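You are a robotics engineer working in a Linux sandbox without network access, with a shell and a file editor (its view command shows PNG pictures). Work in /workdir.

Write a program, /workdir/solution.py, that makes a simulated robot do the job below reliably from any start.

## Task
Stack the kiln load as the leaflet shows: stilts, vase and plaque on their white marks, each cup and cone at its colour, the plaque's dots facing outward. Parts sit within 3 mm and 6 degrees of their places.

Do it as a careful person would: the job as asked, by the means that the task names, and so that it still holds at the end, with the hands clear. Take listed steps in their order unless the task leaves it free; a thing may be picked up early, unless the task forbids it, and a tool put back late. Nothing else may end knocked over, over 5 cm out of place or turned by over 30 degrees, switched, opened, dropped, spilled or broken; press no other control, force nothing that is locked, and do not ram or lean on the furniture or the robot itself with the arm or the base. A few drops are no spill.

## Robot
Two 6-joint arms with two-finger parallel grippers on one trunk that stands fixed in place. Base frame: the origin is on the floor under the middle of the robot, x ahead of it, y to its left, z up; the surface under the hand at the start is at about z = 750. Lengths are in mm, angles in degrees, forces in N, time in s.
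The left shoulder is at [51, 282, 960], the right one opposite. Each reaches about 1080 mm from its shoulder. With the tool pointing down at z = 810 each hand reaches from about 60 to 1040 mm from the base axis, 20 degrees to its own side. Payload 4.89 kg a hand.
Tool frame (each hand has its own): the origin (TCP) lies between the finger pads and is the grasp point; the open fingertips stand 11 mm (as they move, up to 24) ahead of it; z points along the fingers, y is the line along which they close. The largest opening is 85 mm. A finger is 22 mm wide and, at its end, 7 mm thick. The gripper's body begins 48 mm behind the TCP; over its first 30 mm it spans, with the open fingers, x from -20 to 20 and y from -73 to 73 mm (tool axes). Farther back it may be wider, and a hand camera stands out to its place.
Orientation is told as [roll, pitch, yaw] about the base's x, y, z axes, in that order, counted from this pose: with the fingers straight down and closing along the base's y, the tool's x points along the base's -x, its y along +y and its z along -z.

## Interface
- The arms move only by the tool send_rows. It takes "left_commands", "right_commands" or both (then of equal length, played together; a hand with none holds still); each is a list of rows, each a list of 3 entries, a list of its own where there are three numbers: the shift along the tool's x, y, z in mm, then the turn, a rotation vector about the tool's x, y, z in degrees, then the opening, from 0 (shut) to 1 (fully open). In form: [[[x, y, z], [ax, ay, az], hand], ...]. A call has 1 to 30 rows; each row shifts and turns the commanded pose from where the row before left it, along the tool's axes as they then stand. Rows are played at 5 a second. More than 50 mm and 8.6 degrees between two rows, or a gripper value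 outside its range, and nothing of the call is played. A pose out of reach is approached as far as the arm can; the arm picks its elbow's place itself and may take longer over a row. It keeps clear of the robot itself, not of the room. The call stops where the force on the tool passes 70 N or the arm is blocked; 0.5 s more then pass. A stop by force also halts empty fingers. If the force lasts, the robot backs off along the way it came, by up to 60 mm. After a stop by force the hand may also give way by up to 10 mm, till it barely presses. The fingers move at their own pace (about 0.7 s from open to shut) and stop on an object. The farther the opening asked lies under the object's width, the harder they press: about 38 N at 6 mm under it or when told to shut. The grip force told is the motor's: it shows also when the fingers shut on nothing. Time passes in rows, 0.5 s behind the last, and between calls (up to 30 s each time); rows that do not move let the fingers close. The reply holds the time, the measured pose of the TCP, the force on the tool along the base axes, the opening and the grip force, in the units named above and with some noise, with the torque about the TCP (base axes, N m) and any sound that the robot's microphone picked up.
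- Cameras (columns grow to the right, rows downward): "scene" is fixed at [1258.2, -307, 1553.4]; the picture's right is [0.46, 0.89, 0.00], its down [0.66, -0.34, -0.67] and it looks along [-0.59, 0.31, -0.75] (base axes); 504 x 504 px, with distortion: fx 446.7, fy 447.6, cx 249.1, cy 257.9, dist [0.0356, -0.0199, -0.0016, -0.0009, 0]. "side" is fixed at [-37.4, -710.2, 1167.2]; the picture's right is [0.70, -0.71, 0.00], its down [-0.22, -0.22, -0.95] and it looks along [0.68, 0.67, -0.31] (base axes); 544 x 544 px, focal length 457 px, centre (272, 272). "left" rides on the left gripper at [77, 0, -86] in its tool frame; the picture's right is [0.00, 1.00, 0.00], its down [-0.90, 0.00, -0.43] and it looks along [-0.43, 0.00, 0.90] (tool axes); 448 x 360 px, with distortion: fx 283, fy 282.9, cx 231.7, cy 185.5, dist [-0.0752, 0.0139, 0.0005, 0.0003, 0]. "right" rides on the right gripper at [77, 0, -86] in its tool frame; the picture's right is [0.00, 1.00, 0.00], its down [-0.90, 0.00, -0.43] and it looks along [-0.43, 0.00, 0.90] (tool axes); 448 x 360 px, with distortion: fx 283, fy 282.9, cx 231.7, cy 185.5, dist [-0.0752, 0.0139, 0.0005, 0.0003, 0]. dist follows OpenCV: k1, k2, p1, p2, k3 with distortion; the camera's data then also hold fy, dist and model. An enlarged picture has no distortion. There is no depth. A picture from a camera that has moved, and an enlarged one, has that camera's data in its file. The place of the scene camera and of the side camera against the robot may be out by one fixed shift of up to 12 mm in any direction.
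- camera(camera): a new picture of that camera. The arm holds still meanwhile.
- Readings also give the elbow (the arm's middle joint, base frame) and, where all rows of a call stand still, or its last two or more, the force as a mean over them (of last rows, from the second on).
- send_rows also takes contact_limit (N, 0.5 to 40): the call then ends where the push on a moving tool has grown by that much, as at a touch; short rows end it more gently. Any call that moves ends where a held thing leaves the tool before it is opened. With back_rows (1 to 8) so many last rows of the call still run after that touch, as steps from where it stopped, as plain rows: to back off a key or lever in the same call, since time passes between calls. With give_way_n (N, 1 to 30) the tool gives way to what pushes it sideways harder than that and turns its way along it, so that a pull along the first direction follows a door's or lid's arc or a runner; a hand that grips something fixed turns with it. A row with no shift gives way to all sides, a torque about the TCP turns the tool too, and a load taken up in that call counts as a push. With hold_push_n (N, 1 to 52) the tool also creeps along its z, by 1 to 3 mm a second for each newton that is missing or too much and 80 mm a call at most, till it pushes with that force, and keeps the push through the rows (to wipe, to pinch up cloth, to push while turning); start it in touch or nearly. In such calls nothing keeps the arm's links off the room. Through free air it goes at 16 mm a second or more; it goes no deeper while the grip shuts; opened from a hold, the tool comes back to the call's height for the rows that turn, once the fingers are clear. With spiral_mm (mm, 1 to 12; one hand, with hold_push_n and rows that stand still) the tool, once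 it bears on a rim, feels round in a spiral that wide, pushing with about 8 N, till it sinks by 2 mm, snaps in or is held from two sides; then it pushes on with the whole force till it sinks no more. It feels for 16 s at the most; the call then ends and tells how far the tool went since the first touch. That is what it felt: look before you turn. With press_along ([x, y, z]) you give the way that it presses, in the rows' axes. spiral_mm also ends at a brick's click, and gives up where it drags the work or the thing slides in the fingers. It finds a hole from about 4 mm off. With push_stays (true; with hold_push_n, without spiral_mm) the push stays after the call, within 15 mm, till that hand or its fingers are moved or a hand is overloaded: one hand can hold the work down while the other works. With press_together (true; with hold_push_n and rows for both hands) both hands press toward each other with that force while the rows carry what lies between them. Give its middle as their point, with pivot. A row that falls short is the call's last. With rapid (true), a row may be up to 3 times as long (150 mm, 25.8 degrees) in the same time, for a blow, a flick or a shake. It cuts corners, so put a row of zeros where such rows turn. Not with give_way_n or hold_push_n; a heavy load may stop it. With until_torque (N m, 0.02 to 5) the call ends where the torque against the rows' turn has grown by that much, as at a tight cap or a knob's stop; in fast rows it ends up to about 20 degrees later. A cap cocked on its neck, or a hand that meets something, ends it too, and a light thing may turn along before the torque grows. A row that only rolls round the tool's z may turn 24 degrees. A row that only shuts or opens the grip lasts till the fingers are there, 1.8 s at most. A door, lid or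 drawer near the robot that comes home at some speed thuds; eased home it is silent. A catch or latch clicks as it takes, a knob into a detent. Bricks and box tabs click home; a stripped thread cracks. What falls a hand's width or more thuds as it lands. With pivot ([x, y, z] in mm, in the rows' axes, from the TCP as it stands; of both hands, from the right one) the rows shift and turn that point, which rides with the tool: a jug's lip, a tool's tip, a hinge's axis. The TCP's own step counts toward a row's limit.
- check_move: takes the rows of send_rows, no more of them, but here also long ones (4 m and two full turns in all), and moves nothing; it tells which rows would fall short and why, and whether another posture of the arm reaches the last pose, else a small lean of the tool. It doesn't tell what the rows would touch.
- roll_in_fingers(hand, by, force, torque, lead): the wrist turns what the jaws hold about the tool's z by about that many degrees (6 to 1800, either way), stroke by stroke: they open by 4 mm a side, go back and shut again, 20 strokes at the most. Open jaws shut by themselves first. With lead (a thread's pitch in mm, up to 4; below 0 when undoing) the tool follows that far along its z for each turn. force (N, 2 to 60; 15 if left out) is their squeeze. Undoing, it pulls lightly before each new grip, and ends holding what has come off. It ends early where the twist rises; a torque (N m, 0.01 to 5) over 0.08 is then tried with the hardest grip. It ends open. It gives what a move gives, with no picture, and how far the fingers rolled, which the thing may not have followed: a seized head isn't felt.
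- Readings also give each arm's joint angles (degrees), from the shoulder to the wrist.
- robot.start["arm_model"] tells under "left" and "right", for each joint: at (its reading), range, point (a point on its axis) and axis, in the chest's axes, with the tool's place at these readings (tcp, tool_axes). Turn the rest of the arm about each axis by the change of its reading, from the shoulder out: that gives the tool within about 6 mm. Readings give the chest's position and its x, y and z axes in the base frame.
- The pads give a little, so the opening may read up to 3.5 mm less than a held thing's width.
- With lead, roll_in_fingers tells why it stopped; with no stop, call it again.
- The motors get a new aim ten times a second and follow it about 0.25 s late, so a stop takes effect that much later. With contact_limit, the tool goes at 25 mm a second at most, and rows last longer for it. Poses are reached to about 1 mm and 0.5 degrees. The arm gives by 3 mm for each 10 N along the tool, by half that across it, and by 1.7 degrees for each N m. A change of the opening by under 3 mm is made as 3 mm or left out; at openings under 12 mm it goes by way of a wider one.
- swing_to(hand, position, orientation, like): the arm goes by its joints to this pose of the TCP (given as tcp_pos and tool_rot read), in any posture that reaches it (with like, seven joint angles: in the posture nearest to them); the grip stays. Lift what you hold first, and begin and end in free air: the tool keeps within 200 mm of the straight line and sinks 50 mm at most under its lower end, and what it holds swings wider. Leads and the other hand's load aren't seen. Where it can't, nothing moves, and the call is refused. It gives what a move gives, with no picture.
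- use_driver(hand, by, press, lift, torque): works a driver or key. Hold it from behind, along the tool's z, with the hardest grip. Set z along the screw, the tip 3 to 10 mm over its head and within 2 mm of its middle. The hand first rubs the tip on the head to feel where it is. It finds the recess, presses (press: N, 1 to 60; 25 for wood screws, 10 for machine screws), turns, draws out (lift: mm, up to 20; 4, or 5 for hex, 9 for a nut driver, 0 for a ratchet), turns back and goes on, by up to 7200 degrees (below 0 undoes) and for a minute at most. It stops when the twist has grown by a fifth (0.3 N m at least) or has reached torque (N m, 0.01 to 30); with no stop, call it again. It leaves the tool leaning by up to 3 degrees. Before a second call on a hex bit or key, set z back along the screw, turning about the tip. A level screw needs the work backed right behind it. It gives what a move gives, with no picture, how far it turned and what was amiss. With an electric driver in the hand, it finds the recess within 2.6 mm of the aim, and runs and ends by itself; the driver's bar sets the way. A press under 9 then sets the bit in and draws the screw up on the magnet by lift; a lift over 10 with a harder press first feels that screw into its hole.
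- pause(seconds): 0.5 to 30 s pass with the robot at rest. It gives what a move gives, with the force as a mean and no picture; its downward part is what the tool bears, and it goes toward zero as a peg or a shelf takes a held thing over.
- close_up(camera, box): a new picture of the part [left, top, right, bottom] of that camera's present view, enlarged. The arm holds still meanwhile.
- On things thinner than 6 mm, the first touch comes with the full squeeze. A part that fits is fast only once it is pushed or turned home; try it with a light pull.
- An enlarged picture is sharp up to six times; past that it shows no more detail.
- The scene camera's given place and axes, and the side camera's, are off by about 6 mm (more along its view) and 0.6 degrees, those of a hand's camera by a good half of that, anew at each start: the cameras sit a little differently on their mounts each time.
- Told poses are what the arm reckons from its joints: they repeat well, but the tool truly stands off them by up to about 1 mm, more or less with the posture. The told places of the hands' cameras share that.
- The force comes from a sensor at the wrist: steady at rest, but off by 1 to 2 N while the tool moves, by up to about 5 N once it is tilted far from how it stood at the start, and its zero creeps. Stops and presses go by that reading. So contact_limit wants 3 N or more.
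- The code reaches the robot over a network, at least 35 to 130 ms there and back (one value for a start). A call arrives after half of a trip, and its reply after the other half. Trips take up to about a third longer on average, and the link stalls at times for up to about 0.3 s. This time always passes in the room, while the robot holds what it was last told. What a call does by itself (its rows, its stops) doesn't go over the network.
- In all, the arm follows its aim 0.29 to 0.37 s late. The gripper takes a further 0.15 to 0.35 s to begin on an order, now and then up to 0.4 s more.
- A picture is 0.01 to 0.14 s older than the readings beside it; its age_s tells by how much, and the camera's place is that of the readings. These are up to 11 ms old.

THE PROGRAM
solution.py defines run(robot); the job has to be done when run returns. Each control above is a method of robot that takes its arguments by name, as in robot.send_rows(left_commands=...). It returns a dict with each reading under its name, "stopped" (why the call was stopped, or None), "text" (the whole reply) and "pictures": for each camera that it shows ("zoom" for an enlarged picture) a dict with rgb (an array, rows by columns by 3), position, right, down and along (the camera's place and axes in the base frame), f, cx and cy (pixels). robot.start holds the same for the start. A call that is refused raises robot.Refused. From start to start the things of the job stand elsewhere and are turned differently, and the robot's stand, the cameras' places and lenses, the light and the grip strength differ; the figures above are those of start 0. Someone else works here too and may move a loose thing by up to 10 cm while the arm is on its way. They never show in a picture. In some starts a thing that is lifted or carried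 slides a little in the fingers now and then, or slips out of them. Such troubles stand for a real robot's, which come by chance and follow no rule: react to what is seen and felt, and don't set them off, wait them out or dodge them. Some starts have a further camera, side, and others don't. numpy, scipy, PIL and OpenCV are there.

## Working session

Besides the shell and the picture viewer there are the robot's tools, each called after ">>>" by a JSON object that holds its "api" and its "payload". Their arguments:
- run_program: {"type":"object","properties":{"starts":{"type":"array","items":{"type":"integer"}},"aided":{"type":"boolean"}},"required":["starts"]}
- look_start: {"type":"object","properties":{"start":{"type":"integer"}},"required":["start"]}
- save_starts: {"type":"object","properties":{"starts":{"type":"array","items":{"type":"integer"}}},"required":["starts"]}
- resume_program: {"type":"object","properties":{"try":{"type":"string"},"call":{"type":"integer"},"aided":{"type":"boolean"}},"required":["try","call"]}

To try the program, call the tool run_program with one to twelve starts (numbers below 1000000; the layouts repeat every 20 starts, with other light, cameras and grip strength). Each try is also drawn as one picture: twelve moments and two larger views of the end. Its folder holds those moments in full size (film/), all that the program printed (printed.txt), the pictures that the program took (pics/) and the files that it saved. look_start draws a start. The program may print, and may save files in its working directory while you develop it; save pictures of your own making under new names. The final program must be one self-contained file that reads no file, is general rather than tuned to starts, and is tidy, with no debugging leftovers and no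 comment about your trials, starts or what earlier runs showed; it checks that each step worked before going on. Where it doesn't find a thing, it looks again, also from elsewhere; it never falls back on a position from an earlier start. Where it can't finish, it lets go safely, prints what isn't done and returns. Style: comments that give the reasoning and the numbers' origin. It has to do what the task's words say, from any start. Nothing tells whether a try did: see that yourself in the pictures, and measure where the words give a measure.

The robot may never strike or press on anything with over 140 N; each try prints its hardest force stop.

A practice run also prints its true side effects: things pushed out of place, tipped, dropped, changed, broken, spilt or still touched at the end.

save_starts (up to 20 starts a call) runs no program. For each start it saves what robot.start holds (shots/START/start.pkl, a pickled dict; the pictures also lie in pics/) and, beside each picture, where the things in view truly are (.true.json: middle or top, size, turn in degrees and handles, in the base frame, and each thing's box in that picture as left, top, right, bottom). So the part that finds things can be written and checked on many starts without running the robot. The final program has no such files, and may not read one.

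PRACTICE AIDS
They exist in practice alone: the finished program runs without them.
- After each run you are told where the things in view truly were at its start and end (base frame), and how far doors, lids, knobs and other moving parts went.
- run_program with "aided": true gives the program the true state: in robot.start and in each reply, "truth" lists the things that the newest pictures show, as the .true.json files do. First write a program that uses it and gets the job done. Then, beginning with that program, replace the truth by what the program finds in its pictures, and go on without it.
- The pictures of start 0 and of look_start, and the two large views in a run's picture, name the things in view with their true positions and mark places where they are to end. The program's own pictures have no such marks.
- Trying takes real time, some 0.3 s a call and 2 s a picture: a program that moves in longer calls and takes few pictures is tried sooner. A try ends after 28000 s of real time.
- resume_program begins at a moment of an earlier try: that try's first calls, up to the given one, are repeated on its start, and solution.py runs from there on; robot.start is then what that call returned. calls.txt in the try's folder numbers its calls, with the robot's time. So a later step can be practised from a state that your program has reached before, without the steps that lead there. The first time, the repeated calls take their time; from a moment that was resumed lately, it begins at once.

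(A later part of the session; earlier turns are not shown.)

```bash
cd /workdir && sed -n 330,862p src/70_job.py
```

```text
            for x, y, pitch in ((430, 380, 10), (600, 380, 10), (750, 380, 0),
                                (750, 130, 0), (600, 130, 10), (430, 130, 10)):
                self.travel(arm, hand_pose((x, y * arm.sign, 1110), yaw, pitch))
                views.append(arm.look())
            if arm.wood is None:
                arm.wood = commonest_chroma(views[-6:])
        return views

    def circle_around(self, arm, points, stations):
        """Enlarged views of some points from several (height above the lowest, yaw, pitch)."""
        self.use(arm)
        middle, obstacles, views = points.mean(axis=0), self.table.obstacles(), []
        for height, yaw, pitch in stations:
            options = (arm.facing(middle, points[:, 2].min() + height + rise, -yaw * arm.sign * share, less)
                       for share in (1, 0.5, 0) for rise in range(0, 161, 40)
                       for less in range(pitch, -41, -5))
            tool = next((tool for tool in options if effort(arm, tool, OPEN, obstacles, 0) < 11
                         and obstacles.rise(hand_points(tool, OPEN), 25) < -15), None)
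            if tool is not None:
                self.travel(arm, tool)
                views.append(arm.look(points))
        return views

    def set_up(self):
        """Find the slab and the room's limits, calibrate both cameras, then find the parts."""
        table, views = self.table, self.sweep()
        slab, score = find_flat(views, SLAB, TABLE)
        debug(f"found slab {score:.2f}")
        if score < 0.15:
            raise Trouble("the slab was not found")
        table.room = room_limits(views, slab)
        table.slab.at, seen = slab, []
        for arm in reversed(self.arms):
            close = self.circle_around(arm, around(SLAB, slab, 8), (
                (280, 0, 10), (170, 80, 5), (220, 40, -15), (170, 0, 0), (200, -40, 20), (170, -80, 5)))
            arm.align(close)
            at, scatter = calibrate(arm, close, slab)
            debug(f"{arm.side} camera calibrated; its views agree within {scatter:.1f} mm")
            if scatter > 2.5:
                raise Trouble(f"the {arm.side} camera's views of the slab disagree")
            seen.append(at)
        # The arms' reckonings differ by up to 2 mm; both are shifted to agree on the slab.
        slab = seen[0] @ twist(untwist(inverse(seen[0]) @ seen[1]) / 2)
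        slab[2, 3] = TABLE
        for arm, at in zip(reversed(self.arms), seen):
            arm.offset = shift(*(slab - at)[:3, 3])
            arm.aim = arm.offset @ arm.aim
        table.slab.at = slab
        marks = [moved(slab, circle(29.5, SLAB_TOP, *at)) for at in RINGS]
        for place, colour in zip(table.cups, read_colours(close[0], marks, ("pink", "blue"))):
            place.colour = colour
        table.find_flat_things(views)
        table.find_upright(views)
        self.ready = True
        self.search(views)

    def study(self, part, point):
        """Look at a point from three sides; say if the part is there, and note how it lies."""
        reach = part.shape.radius + 25
        views = self.circle_around(self.arms[int(point[1] < 0)],
                                   point + box((-reach, reach), (-reach, reach), (-10, 10)),
                                   ((130, 0, 0), (130, 70, 0), (130, -70, 0)))
        for at in self.table.sightings(part, point, views) if views else ():
            if not self.table.taken(moved(at, part.shape.middle)):
                upright_stilt = part.shape is STILT and lean(at) < 3
                part.at = self.table.settled(part.shape,
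                                             at @ spikes_turn(views[0], at) if upright_stilt else at)
                return True
        return False

    def search(self, views):
        """Follow the leads in wide views to each part that is missing."""
        for part in reversed(self.table.parts):  # the plates first: they hide other things
            if part.at is None and part.shape in PLATES:
                self.table.find_plate(part, views)
            elif part.at is None:
                tried = []
                for point in self.table.leads(part, views):
                    if all(np.linalg.norm(point - other) > 20 for other in tried):
                        tried.append(point)
                        if self.study(part, point):
                            break

    def read_dots(self):
        plaque = self.table.plaque.at
        arm = self.arms[1]
        self.use(arm)
        self.travel(arm, arm.facing(plaque[:3, 3], plaque[2, 3] + 90, heading(plaque[:3, 1]), -20))
        view = arm.look(around(PLAQUE, plaque, 10))
        dots = [moved(plaque @ shift(x, -15, 7) @ turn("x", 90), circle(2.5, 0)) for x, _ in SOCKETS]
        for place, colour in zip(self.table.cones, read_colours(view, dots, ("yellow", "pink", "green"))):
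            place.colour = colour
        debug("dots", [place.colour for place in self.table.cones])

    def measure(self, arm, part):
        """Look closely at a resting part and note where it is."""
        view = arm.look(around(part.shape, part.at, 14))
        others, middle = self.table.bodies(part), shift(*moved(part.at, part.shape.middle))
        # Wide views don't tell how a cone is turned, or the plaque's front from its back.
        upright = lean(part.at) < 5
        turns = {CONE: (0, 15, -15, 30, -30, 45, -45, 60), PLAQUE: (0, 180)}.get(part.shape, [0])
        guesses = [middle @ turn("z", yaw) @ inverse(middle) @ part.at
                   for yaw in (turns if upright else [0])]
        swivel = 0 if part.shape in (*ROUND, STILT) and abs(part.at[2, 2]) > 0.99 else 4 if part.shape in PLATES else 8
        at, quality = fit([view], part.shape, guesses, (6, 6, 0, 0, 0, swivel), others)
        if part.shape is STILT and upright:
            spin = wrap(heading(spikes_turn(view, at)[:, 0]), 120)
            at, quality = fit([view], STILT, at @ turn("z", spin), (1, 1, 0, 0, 0, 3), others)
        debug(f"   measured {part.name} q={quality:.2f} moved {untwist(inverse(part.at) @ at).round(1)}")
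        if quality < SEEN:
            part.miss()
            raise Trouble(f"the {part.name} is not where it was")
        part.at = at

    def look_in_hand(self):
        """Measure how the held part lies in the fingers: it may have slid or swung."""
        arm, part, grasp, held = self.hold
        if arm.opening < grasp.width - 6:
            raise Trouble(f"the {part.name} has left the fingers")
        at = arm.tool @ held
        view = arm.look(np.vstack([around(part.shape, at, 10), around(part.shape, shift(z=-20) @ at, 5)]))
        at, others = view.tool @ held, self.table.bodies(part)
        # A frame between the pads, with its z as nearly downward as they allow.
        pads = view.tool @ shift(z=12) @ turn("y", heading(-view.tool[2, [2, 0]]))
        guesses = [pads @ shift(z=slide) @ turn("y", swing) @ inverse(pads) @ at
                   for slide in range(0, 31, 6) for swing in (0, -8, 8, -16, 16)]
        # One view hardly tells a slide from a shift sideways, but weight only pulls down:
        # a shift is believed only where it explains the picture clearly better.
        spin = 0 if part.shape in ROUND else 2
        (at, quality), (other, rival) = (
            fit([view], part.shape, guesses, (sideways, 1, 3.5, 0.5, 4.5, spin), others, pads)
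            for sideways in (0, 4))
        debug(f"   in hand q={quality:.2f} rival {rival:.2f} open {arm.opening} change",
              untwist(inverse(pads) @ at @ inverse(view.tool @ held) @ pads).round(1))
        if rival > quality + 0.12:
            at, quality = other, rival
            debug("NOTE rival", untwist(inverse(pads) @ at @ inverse(view.tool @ held) @ pads).round(1))
        if quality < SEEN:
            raise Trouble(f"the {part.name} lies askew in the fingers")
        self.hold = Hold(arm, part, grasp, inverse(view.tool) @ at)

    def sight(self, place):
        """Where a place is, as the carrying hand's camera shows its base from here."""
        arm, part, _, held = self.hold
        base = place.base
        if part.shape not in PLATES:  # a plate hides all that is under it
            view = arm.look(around(base.shape, base.at, 8))
            others = self.table.bodies(part, base) + [(part.shape, view.tool @ held)]
            at, quality = fit([view], base.shape, base.at, (3, 3, 0, 0, 0, 2), others)
            debug(f"   base q={quality:.2f} moved {untwist(inverse(base.at) @ at).round(1)}")
            if quality < SEEN:
                raise Trouble(f"the {base.name} is not where it was")
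            if base is self.table.plaque:  # it is light enough to be nudged by a cone
                base.at = at
            return at @ place.offset
        return place.goal()

    def inspect(self):
        """Check from three sides the placed parts that lie open; what is off counts as loose."""
        table = self.table
        floor, places = table.floor(), table.open_places()
        if not places:
            return
        views = self.circle_around(self.arms[1], moved(floor.at, box((-108, 108), (-78, 78), (0, 100))),
                                   ((200, 0, -10), (200, 70, 0), (200, -70, 0)))
        for place in places:
            part = place.part
            at, quality = fit(views, part.shape, part.at, (4, 4, 0, 0, 0, 0 if part.shape in ROUND else 5),
                              table.bodies(part))
            if part.shape in PLATES:
                debug(f"   inspected {part.name} q={quality:.2f} moved {(at - part.at)[:2, 3]}")
                part.at = at if quality > 0.4 else part.at
            elif quality < 0.4 or place.base.at is None:
                debug(f"NOTE   inspected {part.name} q={quality:.2f}")
                part.miss()
                place.part = None
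            else:
                debug(f"   inspected {part.name} q={quality:.2f} off %.1f spin %.1f" % place.error(at), (at - place.goal())[:2, 3])
                part.at = at
                place.part = part if place.accepts(at) else None

    # ---- handling ----

    def plan(self, part, goals):
        """The easiest (arm, grasp, goal) that takes a part to one of some poses, or None."""
        obstacles = self.table.obstacles(part)
        ways = [(grasp.penalty + (180 - lean(part.at @ grasp.tool)) / 8, grasp)
                for grasp in grasps(part.shape) if not grasp.grounded or lean(part.at) > 60]
        ways.sort(key=lambda way: way[0])
        least, best, known = np.inf, None, {}
        for (floor, grasp), arm in itertools.product(ways, self.arms):
            if floor > least:
                break
            tool = part.at @ grasp.tool
            cost = grasp.penalty + effort(arm, tool, grasp.opening, obstacles, 60)
            if cost > least or cost == np.inf:
                continue
            cost += np.linalg.norm(untwist(inverse(arm.aim) @ tool)[3:]) / 120
            for goal in goals:
                key = arm, grasp.width, *(goal @ grasp.tool * (50, 50, 50, 1)).round().ravel()
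                if key not in known:
                    known[key] = effort(arm, goal @ grasp.tool, grasp.width + 9, obstacles, 60)
                if cost + known[key] < least:
                    least, best = cost + known[key], (arm, grasp, goal)
        if best:
            debug(f"   plan {best[0].side} cost {least:.1f} lean {180 - lean(part.at @ best[1].tool):.0f}"
                  f" to {180 - lean(best[2] @ best[1].tool):.0f} open {best[1].opening}")
        return best

    def pick(self, part, goals):
        """Take a part in hand; return the goal chosen for it, or None if none can be reached."""
        lift = HANDLING[part.shape].lift

        def above(share):  # half up and half back along the fingers keeps the part in view
            return shift(z=share * lift / 2) @ part.at @ grasp.tool @ shift(z=-share * lift / 2)

        for _ in range(4):
            plan = self.plan(part, goals)
            if not plan:
                return None
            arm, grasp, goal = plan
            self.use(arm)
            arm.grip, arm.purpose = grasp.opening, part.at @ grasp.tool
            self.travel(arm, above(1))
            self.measure(arm, part)
            off = untwist(inverse(arm.aim) @ above(1))
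            if np.linalg.norm(off[:3]) < 4 and np.linalg.norm(off[3:]) < 5:
                break
        else:
            raise Trouble(f"the {part.name} is found in a new place at each look")
        arm.move(above(0.75))
        if arm.feel(above(0), 5, 5):
            part.miss()
            arm.fail(f"the fingers met something on the way down to the {part.name}")
        if grasp.grounded:
            arm.feel(shift(z=-6) @ arm.aim, 1, 4)
        arm.set_grip(0)
        if abs(arm.opening - grasp.width) > 4:
            found = arm.opening
            arm.set_grip(grasp.opening)
            part.miss()
            arm.fail(f"the fingers closed to {found:.0f} mm at the {part.name}")
        # The fingers have centred the part between them.
        view = arm.look(around(part.shape, part.at, 10))
        held = inverse(view.tool) @ part.at
        centred = view.tool @ shift(y=(inverse(grasp.tool) - held)[1, 3]) @ held
        at, quality = fit([view], part.shape, centred, (2, 2, 0, 0, 0, 3 * (part.shape not in ROUND)),
                          self.table.bodies(part))
        self.hold = Hold(arm, part, grasp, inverse(view.tool) @ (at if quality > SEEN else centred))
        for place in self.table.places:
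            if place.part is part:
                place.part = None
        debug(f"   gripped q={quality:.2f} opening {arm.opening} force {arm.force} moved {untwist(inverse(centred) @ at).round(1)}")
        return goal

    def holding_at(self, goal):
        """The tool pose that has the held part at a goal, as it now lies in the fingers."""
        _, part, grasp, held = self.hold
        tool = goal @ inverse(held)
        # It was planned with room to spare; this allows for the margins in the hand's model.
        if self.table.obstacles(part).gap(hand_points(shift(z=5) @ tool, grasp.width)) < -2:
            raise Trouble(f"the {part.name} has swung too far in the fingers")
        return tool

    def lower(self, goal, place=None):
        """Carry the held part to a pose and set it down there, by sight and by touch."""
        arm, part = self.hold[:2]
        arm.purpose = goal @ self.hold.grasp.tool
        depth = place.depth if place else 0
        spin = inverse(place.goal()) @ goal if place else None
        arm.move(*self.overhead(arm, shift(z=depth + 18) @ goal @ inverse(self.hold.at)))
        self.look_in_hand()
        # A miss leaves the part on a rim; later tries go 1.2 mm to each side of the sighting.
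        for nudge in [np.zeros(3)] * 2 + list(circle(1.2, 0, corners=4)):
            arm.feel(shift(z=depth + 18) @ self.holding_at(goal), 5, 5)
            self.look_in_hand()
            if place:
                goal = self.sight(place) @ spin
            tool = shift(*nudge) @ self.holding_at(goal)
            touched = arm.feel(shift(z=depth + 5) @ tool, 3, 5) or arm.feel(shift(z=-8) @ tool, 1.5, 5)
            if part.shape in PLATES:  # on a spigot it would tip in the fingers before it is felt
                self.look_in_hand()
            at = arm.tool @ self.hold.at
            x, y, z = (at - goal)[:3, 3]
            debug(f"   down touched {touched} off {np.r_[x, y, z, untwist(inverse(goal) @ at)[3:]].round(1)} force {arm.force}")
            # The lowest rim to be caught on is a peg's top, 6.5 mm above the seat.
            seated = touched and -4 < z < 2.5 and np.hypot(x, y) < 2 and lean(inverse(goal) @ at) < 3
            if seated or (not place and z < 5):
                self.release(goal)
                return
            arm.move(shift(z=max(5, depth + 18 - z)) @ arm.aim)
        arm.fail(f"the {part.name} does not go down onto its seat")

    def release(self, at):
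        arm, part, grasp, _ = self.hold
        # Opened in one go, the squeezed pads may flick a light part aside by 2 or 3 mm.
        arm.set_grip(max(arm.opening, grasp.width) + 1)
        arm.set_grip(grasp.opening if part.shape in PLATES else grasp.width + 9)
        for place in self.table.places:  # cones ride along in the plaque
            if place.part and place.base is part:
                place.part.at = at @ inverse(part.at) @ place.part.at
        self.hold, part.at = None, at
        lift = shift(z=HANDLING[part.shape].lift / 2)
        arm.move(lift @ arm.aim @ inverse(lift))
        if turns_to_right(part.shape, at) == 0:
            self.measure(arm, part)
        else:  # on its side it may roll or settle
            part.miss()
            if not self.study(part, part.near[0]):
                raise Trouble(f"the {part.name} did not stay where it was put")

    def handy(self, part, at, obstacles):
        """Whether a part at some pose could easily be taken, and be turned nearer to upright."""
        return any(effort(arm, at @ grasp.tool, grasp.opening, obstacles, 60) < 16
                   for grasp in righting_grasps(part.shape, turns_to_right(part.shape, at))
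                   for arm in self.arms)

    def set_aside(self, part):
        """Put a part on a free spot, a quarter turn nearer to upright if the hand has room."""
        shape, obstacles = part.shape, self.table.obstacles(part)
        turns, spots = turns_to_right(shape, part.at), self.table.free_spots(part)
        for rests in RESTS[shape][max(turns - 1, 0):turns + 1]:
            goals = [spot @ resting(shape, turn("z", yaw) @ rest)
                     for spot in spots for rest in rests for yaw in range(0, 360, 30)]
            # A round part that is laid down may have any side up.
            spins = range(0, 360, 30) if shape in (*ROUND, STILT) and rests[0] is ON_SIDE else [0]
            goal = self.pick(part, [goal @ turn("z", spin) for goal in goals
                                    if self.handy(part, goal, obstacles) for spin in spins])
            if goal is not None:
                debug(f"NOTE sets aside {part.name} to {goal[:3, 3]} lean {lean(goal):.0f}")
                self.lower(goal)
                return True
        return shape is CONE and turns > 0 and self.drag(part)

    def plan_drag(self, part):
        """The shortest slide, then turn, that brings a lying cone to where it can be pinched.

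        Returns the arm and its tool poses in the frame of the cone as it lies, or None.
        """
        table, middle = self.table, shift(*part.middle())
        # 5 mm apart, the tips bear on its faces 4 mm under the ridge, over the centre of mass.
        astride = [pinch((0, 5, 18), 90 * sign, 90 * sign, 0, 5) for sign in (1, -1)]
        obstacles = table.obstacles(part)
        # The cone itself is low enough to pass under a plate on its stand.
        low = table.obstacles(part, *(other for other in table.loose() if other.shape in PLATES))

        def placed(x, y, yaw):
            return middle @ shift(x, y) @ turn("z", yaw) @ inverse(middle) @ part.at

        def clear(path):
            return all(low.gap(moved(shift(z=2) @ at, skin(CONE, 6))) > -1.5
                       and abs(table.ground(moved(at, CONE.middle)[:2]) - table.ground(middle[:2, 3])) < 1
                       for at in reversed(path))

        slides = {(x, y): [placed(x * share, y * share, 0)
                           for share in np.linspace(0, 1, 2 + int(np.hypot(x, y) / 5))]
                  for x, y in itertools.product(range(-150, 151, 10), repeat=2)}
        moves = [(*end, yaw) for end, path in slides.items() if clear(path) for yaw in range(-180, 181, 15)]
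        for x, y, yaw in sorted(moves, key=np.linalg.norm):
            spin = [placed(x, y, yaw * share) for share in np.linspace(0, 1, 1 + abs(yaw) // 5)]
            if not (clear(spin[::3]) and self.handy(part, spin[-1], obstacles)):
                continue
            path = slides[x, y] + spin[1:]
            for arm, grip in itertools.product(self.arms, astride):
                if all(effort(arm, at @ grip, 5, obstacles, 40) < np.inf for at in path):
                    return arm, [inverse(part.at) @ at @ grip for at in path]
        return None

    def drag(self, part):
        """Slide a lying cone into the open, the fingertips astride its ridge."""
        plan = self.plan_drag(part)
        if not plan:
            return False
        arm, path = plan
        debug(f"NOTE drags {untwist(part.at @ path[-1] @ inverse(part.at @ path[0]))[5]} to {(part.at @ path[-1])[:3, 3]} with {arm.side}")
        self.use(arm)
        arm.grip = 40
        self.travel(arm, shift(z=40) @ part.at @ path[0])
        self.measure(arm, part)
        tools = [part.at @ step for step in path]
        arm.set_grip(5)
        if not arm.feel(shift(z=6) @ tools[0], 5, 5):
            arm.feel(shift(z=-5) @ tools[0], 1.5, 4)
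        touch = shift(z=(arm.aim - tools[0])[2, 3])
        arm.play([touch @ tool for tool in tools], hold_push_n=6)
        arm.aim = arm.tool
        arm.set_grip(20)
        part.at = tools[-1] @ inverse(path[0])
        part.miss()
        arm.move(shift(z=30) @ arm.aim)
        if not self.study(part, part.near[0]):
            raise Trouble(f"the {part.name} did not slide as planned")
        return True

    def make_way(self, part, place):
        """Clear the load of a stray part, or else move the wanted part or a neighbour of it."""
        table = self.table
        loose = [other for other in table.loose() if other is not part and other.at is not None
                 and other.shape not in PLATES]
        strays = [other for other in loose
                  if np.linalg.norm((other.middle() - place.goal()[:3, 3])[:2]) < 80
                  and table.ground(other.middle()[:2]) > TABLE + RACK_FLOOR]
        # Parts that are already placed are the last resort.
        placed = [other.part for other in table.open_places() if other.shape not in (*PLATES, CONE)]
        neighbours = [other for group in (loose, placed) for other in sorted(group, key=part.distance)
                      if part.distance(other) < 130]
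        if not any(map(self.set_aside, strays + [part] * (part.shape not in PLATES) + neighbours)):
            raise Trouble(f"no hand has room to take the {part.name}")

    def fill(self, place):
        """Bring a fitting part to a place."""
        if place.shape is CONE and place.colour is None:
            self.read_dots()
        kind = [part for part in self.table.loose()
                if part.shape is place.shape and place.colour in (None, part.colour)]
        if all(part.at is None for part in kind):
            raise Trouble(f"the {kind[0].name} was not found")
        part = min((part for part in kind if part.at is not None),
                   key=lambda part: np.linalg.norm(part.middle() - place.goal()[:3, 3]))
        debug(part.name)
        if place.accepts(part.at):  # it fell right, or was hidden for a while
            place.part = part
            return
        if place.fillings >= 6:
            raise Trouble(f"the {part.name} does not stay in its place")
        goals = [place.goal() @ turn("z", yaw) for yaw in range(0, 360, HANDLING[part.shape].period)]
        for _ in range(6):
            goal = None if turns_to_right(part.shape, part.at) else self.pick(part, goals)
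            if goal is not None:
                break
            self.make_way(part, place)
        else:
            raise Trouble(f"no hand has room to take the {part.name} to its place")
        self.lower(goal, place)
        place.fillings += 1
        debug("   rests off %.1f spin %.1f" % place.error(part.at), (part.at - place.goal())[:2, 3])
        # A plate that is down on its props is located by their spigots.
        if part.shape in PLATES or place.accepts(part.at):
            place.part = part

    def stack(self):
        """Work through the leaflet; a step is done once it and all before it pass inspection."""
        due = []
        for step in self.table.steps:
            due += step
            while not all(place.part for place in due):
                self.fill(next(place for place in due if not place.part))
                if all(place.part for place in due):
                    self.inspect()

    # ---- when things go wrong ----

    def let_go(self):
        """Empty the hand: by touch alone, as it isn't known how the part lies in it."""
        if not self.hold:
            return
        arm, part, grasp, held = self.hold
        if arm.opening > grasp.width - 6:
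            attitude, obstacles = pose((arm.tool @ held)[:3, :3]), self.table.obstacles(part)
            goals = [spot @ resting(part.shape, turn("z", yaw) @ attitude)
                     for spot in self.table.free_spots(part) for yaw in range(0, 360, 30)]
            if part.shape in PLATES or not goals:  # back to where it came from
                goals = [part.at]
            tool = min((shift(z=30) @ goal @ inverse(held) for goal in goals),
                       key=lambda tool: effort(arm, tool, grasp.opening, obstacles, 60))
            self.travel(arm, shift(z=20) @ tool)
            arm.feel(shift(z=-35) @ tool, 3, 5)
        arm.set_grip(grasp.opening)
        part.at, self.hold = arm.tool @ held, None
        part.miss()
        part.near[0][2] = self.table.ground(part.near[0][:2]) + 10

    def recover(self):
        """Look over the table again: what else has moved, and where is what is missed?"""
        self.let_go()
        table, views = self.table, self.sweep()
        survey = Survey(views)
        for part in table.loose():
            if part.at is not None:
                others = table.bodies(part)
                if part.colour:
                    at, score = survey.confirm(part.colour, part.shape, part.at, others)
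                else:
                    at, score = fit(views, part.shape, part.at, (4, 4, 0, 0, 0, 3), others)
                debug(f"      confirm {part.name} {score:.2f}")
                if score < 0.5 or np.linalg.norm((at - part.at)[:3, 3]) > 5:
                    part.miss()
        for place in table.places:
            if place.shape in PLATES and not place.part and self.fetch_back(place, views):
                views = self.sweep()
        self.inspect()
        self.search(views)

    def fetch_back(self, place, views):
        """Take a fallen plate back to its stand, so that what it hit can be seen and mended."""
        plate = next(part for part in self.table.parts if part.shape is place.shape)
        if plate.at is None:
            self.table.find_plate(plate, views)
        if plate.at is None:
            raise Trouble(f"the {plate.name} was not found")
        if plate.home is None or np.linalg.norm((plate.at - plate.home)[:3, 3]) < 60:
            return False
        if place.base.at is not None and place.accepts(plate.at):
            place.part = plate
            return False
        if self.pick(plate, [plate.home]) is None:
            raise Trouble(f"no hand has room to take the {plate.name}")
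        self.lower(plate.home)
        return True

    def run(self):
        """Stack the load; give up after eight fresh looks that have brought it no further."""
        fewest, looks = len(self.table.parts), 0
        while looks < 8:
            try:
                self.recover() if self.ready else self.set_up()
                self.stack()
                break
            except Trouble as trouble:
                print(f"TROUBLE Looking again, because {trouble}.")
            left = len(self.table.loose())
            fewest, looks = min(left, fewest), 1 if left < fewest else looks + 1
        for finish in (self.let_go, *(functools.partial(self.park, arm) for arm in self.arms)):
            try:
                finish()
            except Trouble as trouble:
                print(f"While clearing away, {trouble}.")
        left = [part.name for part in self.table.loose()]
        print(f"Not in place: {', '.join(left)}." if left else "The load is stacked.")


def run(robot):
    Job(robot).run()
```

```bash
cd /workdir && awk -F'[][ ]' '$2>=295 && $2<=350' runs/026_start16/log.txt | cut -c1-170; echo; awk -F'[][ ]' '$2>=300 && $2<=345' runs/026_start35/log.txt | cut -c1-170; cat tmp/x_dev.py
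```

```text
[298 534]    measured pink cone q=0.87 moved [-0.8 -0.2  0.   0.   0.   0.2]
[298 534]    rests off 0.8 spin 0.2 [-0.2  0.8]
[298 534] green cone
[298 534]    plan right cost 9.5 lean 10 to 10 open 30
[300 538]    measured green cone q=0.95 moved [-0.4 -2.2  0.   0.   0.   3.5]
[304 544]    gripped q=0.93 opening 14.3 force [-0.9 -0.7 -0.2] moved [-0.4 -0.8  0.  -0.  -0.   2.4]
[306 548]    in hand q=0.98 rival 0.98 open 14.3 change [-0.8  0.1  1.2 -0.3  0.5  0.8]
[308 552]    in hand q=0.98 rival 0.97 open 14.1 change [ 0.  -0.1  0.2  0.1  0.2  0.1]
[309 552]    base q=0.86 moved [-0.6  0.2  0.   0.   0.  -0.3]
[311 558]    down touched True off [ 0.6  0.6 -1.4  0.1  0.1  0.1] force [-1.  -0.8  1.3]
[315 562]    measured green cone q=0.89 moved [ 1.2  1.2  0.   0.   0.  -0.1]
[315 562]    rests off 1.7 spin 0.1 [0.4 1.6]
[321 575]    inspected shelf q=0.84 moved [ 0. -0.]
[321 575]    inspected vase q=0.81 off 0.4 spin 0.0 [ 0.2 -0.4]
[321 575]    inspected plaque q=0.84 off 3.3 spin 0.2 [1.2 3.1]
[321 575]    inspected yellow cone q=0.91 off 0.5 spin 2.0 [-0.4 -0.2]
[321 575]    inspected pink cone q=0.82 off 0.6 spin 2.4 [-0.5  0.4]
[321 575]    inspected green cone q=0.89 off 0.6 spin 2.5 [-0.4  0.4]
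[321 575] plaque
[321 575]    plan right cost 31.2 lean 0 to 0 open 44
[323 581]    measured plaque q=0.90 moved [-0.6  0.1  0.   0.   0.  -0. ]
[327 586]    gripped q=0.77 opening 29.9 force [-0.7 -0.6  0.2] moved [-0.5  0.   0.   0.  -0.  -0. ]
[328 588]       TRUE cone plaque [754.0, -1.0, 967.0] yaw -90.0 tilt 0
[328 588]       TRUE yellow witness cone [754.0, 29.0, 992.0] yaw -91.0 tilt 0
[328 588]       TRUE pink witness cone [750.0, -2.0, 992.0] yaw 150.0 tilt 0
[329 588]    in hand q=0.70 rival 0.71 open 29.9 change [ 0.  -0.  -0.2 -0.1  0.5 -0. ]
[330 592]       TRUE yellow witness cone [752.0, 29.0, 915.0] yaw -90.0 tilt 0
[330 592]       TRUE pink witness cone [749.0, -2.0, 915.0] yaw 150.0 tilt 0
[331 592]    in hand q=0.79 rival 0.80 open 29.9 change [ 0.   0.  -0.  -0.1 -0.  -0.1]
[332 592]    base q=0.84 moved [-0.4  0.5  0.   0.   0.  -0. ]
[333 594]       TRUE yellow witness cone [753.0, 29.0, 902.0] yaw -91.0 tilt 0
[333 594]       TRUE pink witness cone [750.0, -2.0, 902.0] yaw 150.0 tilt 0
[334 596]       TRUE pink witness cone [750.0, -2.0, 897.0] yaw 150.0 tilt 0
[334 596]    down touched True off [-0.6 -0.4  0.4 -0.1 -0.2  0. ] force [-1.  -0.7  0.7]
[338 600]    measured plaque q=0.88 moved [ 0.7 -0.9  0.   0.   0.  -0.1]
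[338 600]    rests off 0.5 spin 0.1 [-0.4 -0.3]
[344 613]    inspected shelf q=0.83 moved [ 0.1 -0.1]
[344 613]    inspected vase q=0.81 off 0.5 spin 0.0 [ 0.2 -0.4]
[344 613]    inspected plaque q=0.83 off 1.3 spin 0.1 [-0.2 -1.3]
[344 613]    inspected yellow cone q=0.89 off 0.2 spin 2.6 [ 0.1 -0.2]
[344 613]    inspected pink cone q=0.79 off 0.5 spin 1.7 [-0.   0.5]
[344 613]    inspected green cone q=0.89 off 0.4 spin 2.5 [-0.1  0.4]
[344 613] short prop
[344 613]    plan right cost 12.2 lean 20 to 20 open 44
[347 622]    measured short prop q=0.84 moved [ 1.5 -0.   0.   0.   0.   0. ]

[300 546]       TRUE pink witness cone [653.0, -4.0, 897.0] yaw 150.0 tilt 0
[300 546]    down touched True off [-0.2 -0.4  0.2 -0.1 -0.  -0.1] force [ 0.8 -0.9  1.2]
[304 551]    measured pink cone q=0.96 moved [-0.5  1.5  0.   0.   0.  -0.5]
[304 551]    rests off 1.5 spin 0.5 [-0.3 -1.5]
[304 551] green cone
[304 551]    plan right cost 17.6 lean 10 to 10 open 30
[306 556]    measured green cone q=0.97 moved [1.2 1.3 0.  0.  0.  0.6]
[310 562]    gripped q=0.91 opening 13.9 force [ 0.4 -0.8  0.3] moved [ 0.4 -0.1  0.   0.   0.  -2.3]
[312 566]    in hand q=0.92 rival 0.93 open 13.9 change [-0.   0.3  0.  -0.7 -0.1 -2.2]
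[314 570]    in hand q=0.96 rival 0.96 open 13.9 change [-0.  -0.  -0.   0.1  0.   0.4]
[315 570]    base q=0.80 moved [0.7 0.1 0.  0.  0.  0. ]
[317 576]    down touched True off [ 0.2  0.6  0.2  0.2 -0.1 -0.4] force [ 0.7 -1.   0.7]
[321 580]    measured green cone q=0.96 moved [-0.3 -0.1  0.   0.   0.  -0.2]
[321 580]    rests off 0.4 spin 0.2 [-0.3 -0.2]
[327 593]    inspected shelf q=0.89 moved [-0.2  0.2]
[327 593]    inspected vase q=0.79 off 1.0 spin 0.0 [ 0.5 -0.9]
[327 593]    inspected plaque q=0.91 off 2.2 spin 0.0 [ 1.8 -1.3]
[327 593]    inspected yellow cone q=0.91 off 0.7 spin 1.0 [-0.2 -0.7]
[327 593]    inspected pink cone q=0.87 off 0.9 spin 0.7 [-0.5 -0.8]
[327 593]    inspected green cone q=0.95 off 0.5 spin 0.4 [-0.4 -0.2]
[327 593] plaque
[327 593]    plan right cost 28.9 lean 0 to 0 open 44
[329 600]    measured plaque q=0.90 moved [ 0.3 -0.   0.   0.   0.  -0. ]
[333 606]    gripped q=0.91 opening 30.0 force [ 0.3 -0.4  0.3] moved [-0.3  0.1  0.   0.  -0.  -0.1]
[334 608]       TRUE cone plaque [655.0, 1.0, 967.0] yaw -90.0 tilt 0
[334 608]       TRUE yellow witness cone [655.0, 30.0, 992.0] yaw -90.0 tilt 0
[334 608]       TRUE pink witness cone [651.0, -2.0, 992.0] yaw 150.0 tilt 0
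[335 608]    in hand q=0.75 rival 0.75 open 30.0 change [ 0.   0.   0.1 -0.1  0.   0. ]
[336 612]       TRUE yellow witness cone [655.0, 30.0, 916.0] yaw -90.0 tilt 0
[336 612]       TRUE pink witness cone [651.0, -2.0, 916.0] yaw 150.0 tilt 0
[337 612]    in hand q=0.85 rival 0.84 open 30.0 change [ 0.  -0.  -0.  -0.   0.1 -0. ]
[338 612]    base q=0.92 moved [ 0.5  0.3  0.   0.   0.  -0.1]
[339 615]       TRUE yellow witness cone [654.0, 29.0, 902.0] yaw -90.0 tilt 0
[339 615]       TRUE pink witness cone [650.0, -3.0, 902.0] yaw 150.0 tilt 0
[340 616]       TRUE pink witness cone [650.0, -3.0, 897.0] yaw 149.0 tilt 0
[340 616]    down touched True off [-0.3  0.4  0.3  0.1 -0.1 -0.2] force [ 1.  -0.4  0.6]
[344 621]    measured plaque q=0.91 moved [ 0.1 -0.7  0.   0.   0.  -0.1]
[344 621]    rests off 0.7 spin 0.2 [-0.4 -0.6]

# ---- dev logging ----
import pickle, time, sys, traceback, builtins
LOG=[]; SEEN_T={}; STATE=dict(truth=[],clock=0,n=0)
_out=open('log.txt','w')
def print(*a):
    builtins.print(f"[{STATE['n']} {STATE['clock']:.0f}]",*a,file=_out,flush=True)
debug=print
class Spy:
    def __init__(s,r): s._r=r; s.start=r.start; s.Refused=r.Refused; STATE['truth']=r.start.get('truth',[])
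    def __getattr__(s,n):
        f=getattr(s._r,n)
        def g(**k):
            rep=f(**k); STATE['n']+=1; STATE['clock']=rep.get('clock',STATE['clock'])
            if 'truth' in rep:
                STATE['truth']=rep['truth']
                for t in rep['truth']:
                    old=SEEN_T.setdefault(t['name'],[]); c=np.array(t['centre'])
                    if not any(np.linalg.norm(c-o['centre'])<2.5 and abs(t.get('tilt',0)-o.get('tilt',0))<2 for o in old):
                        if STATE['n']>30: print('      TRUE',t['name'],t['centre'],'yaw',t.get('yaw'),'tilt',t.get('tilt'))
                        old.append(t)
            if rep.get('stopped') and 'contact_limit' not in k or 'sound' in rep['text'].lower() or 'spiral_mm' in k:
                print('      REPLY',n,rep.get('stopped'),{a:b for a,b in rep.items() if not a.startswith(('left_','right_','chest','pict','truth','text','clock','stopped'))},rep['text'][:200].replace('\n',' | '))
            elif rep.get('stopped') and 'as much as was asked' not in rep['stopped']: print('      stop:',rep['stopped'])
            return rep
        return g
_look=Arm.look
def look(self,points=None):
    v=_look(self,points)
    LOG.append(dict(tag=sys._getframe(1).f_code.co_name,n=STATE['n'],side=self.side,rgb=np.uint8(v.rgb),f=v.f,c=v.centre,told=v.told,tool=v.tool,opening=self.opening,mount=self.mount,wood=self.wood,truth=STATE['truth'],fits=[]))
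    v.log=LOG[-1]
    return v
Arm.look=look
_fit=fit
NAMES={v:k for k,v in list(globals().items()) if isinstance(v,Shape)}
def fit(views,shape,guess,play,others=(),frame=None,**k):
    r=_fit(views,shape,guess,play,others,frame,**k)
    if len(views)==1 and sys._getframe(1).f_code.co_name not in('calibrate',):
        views[0].log['fits'].append(dict(shape=NAMES.get(shape),guess=np.reshape(guess,(-1,4,4))[0],play=play,frame=frame,at=r[0],q=r[1],others=[(NAMES.get(s),a) for s,a in others]))
    return r
KEYS=[('stilt','stilt'),('tall','tall'),('short','short'),('cup','cup'),('cone','witness'),('vase','vase'),('plaque','plaque'),('shelf','shelf'),('cover','cover')]
def run(robot):
    np.set_printoptions(precision=1,suppress=True,linewidth=200)
    job=Job(Spy(robot)); t0=time.process_time()
    try: job.run()
    except Exception:
        print(traceback.format_exc()); builtins.print('CRASH',traceback.format_exc()[-300:])
    finally:
        for e in LOG:
            a=job.arms[e['side']=='right']; e['mount']=a.mount; e['offset']=a.offset; e['told_mount']=a.told_mount; e['wood']=a.wood
        pickle.dump(LOG,open('log.pkl','wb')); pickle.dump(STATE['truth'],open('end.pkl','wb'))
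        print('cpu',time.process_time()-t0)
        builtins.print('placed',17-len(job.table.loose()))
```

```bash
cd /workdir && ls runs/026_start15 runs/026_start15/film | head -40; ls runs/026_start15/pics | tail -3; tail -3 runs/026_start15/calls.txt | cut -c1-200; du -sh runs; df -h . | tail -1; awk 'length>100 && !/debug\(/ {print FILENAME": "FNR": "length}' src/*.py | wc -l; python3 -m pyflakes --version; python3 -m pycodestyle --version
```

```text
runs/026_start15:
calls.txt
end.pkl
film
film.png
log.pkl
log.txt
pics
printed.txt
solution.py

runs/026_start15/film:
00_0s.png
01_28s.png
02_66s.png
03_106s.png
04_138s.png
05_175s.png
06_240s.png
07_304s.png
08_384s.png
09_480s.png
10_626s.png
11_741s.png
442_zoom.png
447_zoom.json
447_zoom.png
400 736.2 s send_rows
401 736.2 s close_up
402 740.6 s send_rows
9.3G	runs
/dev/vda        252G   11G   71G  14% /
33
python3.13: No module named pyflakes
python3.13: No module named pycodestyle
```

```bash
cd /workdir && cp -r src src_v4 && awk 'length>100 && !/debug\(/ {print FILENAME":"FNR":"$0}' src/*.py; cat /tmp/ed.py; grep -n "debug(" src/*.py | wc -l
```

```text
src/30_views.py:110:        return steps[best[1]] + np.clip((left[best] - right[best]) / (2 * bend), -1, 1), weight[best]
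src/30_views.py:195:    grey = [sample(view.channels, view.project(moved(at, circle(r, 15.5, corners=120)))[None])[0, :, 0]
src/40_search.py:20:                                            weights=np.concatenate([v.rgb for v in views])[..., 1].ravel())
src/40_search.py:195:            votes += sign * facing * (0.5 - sample(colours[colour], view.project(disc)[None]).mean())
src/50_arm.py:20:        self.base = np.add(robot.start["chest position"], robot.start["arm_model"][side]["point"][0])
src/50_arm.py:179:        reply = self.robot.close_up(camera=self.side, box=np.r_[low, low + span].astype(int).tolist())
src/60_plan.py:119:            found.append(Grasp(pinch(point, yaw, pitch, depth, width), width, width + spare, 10 - depth))
src/60_plan.py:120:        if shape in (TALL_PROP, SHORT_PROP) and abs(abs(pitch) - 90) <= 50:  # or wherever it is free
src/60_plan.py:121:            found += [Grasp(pinch((0, 0, z), yaw, pitch, depth, width), width, width + spare, 18 - depth)
src/60_plan.py:124:            tool = shift(z=8) @ turn("z", yaw) @ turn("x", 90) @ pinch((0, 0, 3), 0, pitch, depth, 16)
src/70_job.py:75:            [Place(VASE, shelf, VASE_MARK, PLATE_TOP), Place(PLAQUE, shelf, PLAQUE_MARK, PLATE_TOP)],
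src/70_job.py:129:        """A sighted pose, set true where it is within 3 degrees of upright or 3 mm of the ground."""
src/70_job.py:141:        spots = np.array(list(itertools.product(np.arange(400.0, 860, 20), np.arange(-460.0, 461, 20),
src/70_job.py:199:        return any(np.linalg.norm(point - moved(at, shape.middle)) < 12 for shape, at in self.bodies()
src/70_job.py:205:        for point in part.near + [find_flat(views, part.shape, TABLE + STAND.height, known)[0][:3, 3]]:
src/70_job.py:210:            at, quality = fit(near, part.shape, [at, at @ turn("z", 180)], (3, 3, 4, 3, 3, 2), self.bodies())
src/70_job.py:291:            return [arm.within_reach(shift(z=top - tool[2, 3]) @ tool) for tool in (arm.aim, target)]
src/70_job.py:343:            options = (arm.facing(middle, points[:, 2].min() + height + rise, -yaw * arm.sign * share, less)
src/70_job.py:364:                (280, 0, 10), (170, 80, 5), (220, 40, -15), (170, 0, 0), (200, -40, 20), (170, -80, 5)))
src/70_job.py:396:                                             at @ spikes_turn(views[0], at) if upright_stilt else at)
src/70_job.py:419:        dots = [moved(plaque @ shift(x, -15, 7) @ turn("x", 90), circle(2.5, 0)) for x, _ in SOCKETS]
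src/70_job.py:420:        for place, colour in zip(self.table.cones, read_colours(view, dots, ("yellow", "pink", "green"))):
src/70_job.py:433:        swivel = 0 if part.shape in (*ROUND, STILT) and abs(part.at[2, 2]) > 0.99 else 4 if part.shape in PLATES else 8
src/70_job.py:450:        view = arm.look(np.vstack([around(part.shape, at, 10), around(part.shape, shift(z=-20) @ at, 5)]))
src/70_job.py:493:        views = self.circle_around(self.arms[1], moved(floor.at, box((-108, 108), (-78, 78), (0, 100))),
src/70_job.py:497:            at, quality = fit(views, part.shape, part.at, (4, 4, 0, 0, 0, 0 if part.shape in ROUND else 5),
src/70_job.py:576:        at, quality = fit([view], part.shape, centred, (2, 2, 0, 0, 0, 3 * (part.shape not in ROUND)),
src/70_job.py:609:            touched = arm.feel(shift(z=depth + 5) @ tool, 3, 5) or arm.feel(shift(z=-8) @ tool, 1.5, 5)
src/70_job.py:616:            seated = touched and -4 < z < 2.5 and np.hypot(x, y) < 2 and lean(inverse(goal) @ at) < 3
src/70_job.py:681:                       and abs(table.ground(moved(at, CONE.middle)[:2]) - table.ground(middle[:2, 3])) < 1
src/70_job.py:687:        moves = [(*end, yaw) for end, path in slides.items() if clear(path) for yaw in range(-180, 181, 15)]
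src/70_job.py:734:        neighbours = [other for group in (loose, placed) for other in sorted(group, key=part.distance)
src/70_job.py:755:        goals = [place.goal() @ turn("z", yaw) for yaw in range(0, 360, HANDLING[part.shape].period)]
s=None;p=None
def load(name):
    global s,p
    if p: open(p,'w').write(s)
    import glob
    p=glob.glob(f'/workdir/src/{name}*')[0] if name else None
    if p: s=open(p).read()
def between(a,b,new):
    global s
    i=s.index(a); j=s.index(b,i) if b else len(s); s=s[:i]+new+s[j:]
def rep(a,b):
    global s
    assert s.count(a)==1,(s.count(a),a)
    s=s.replace(a,b)
27
```

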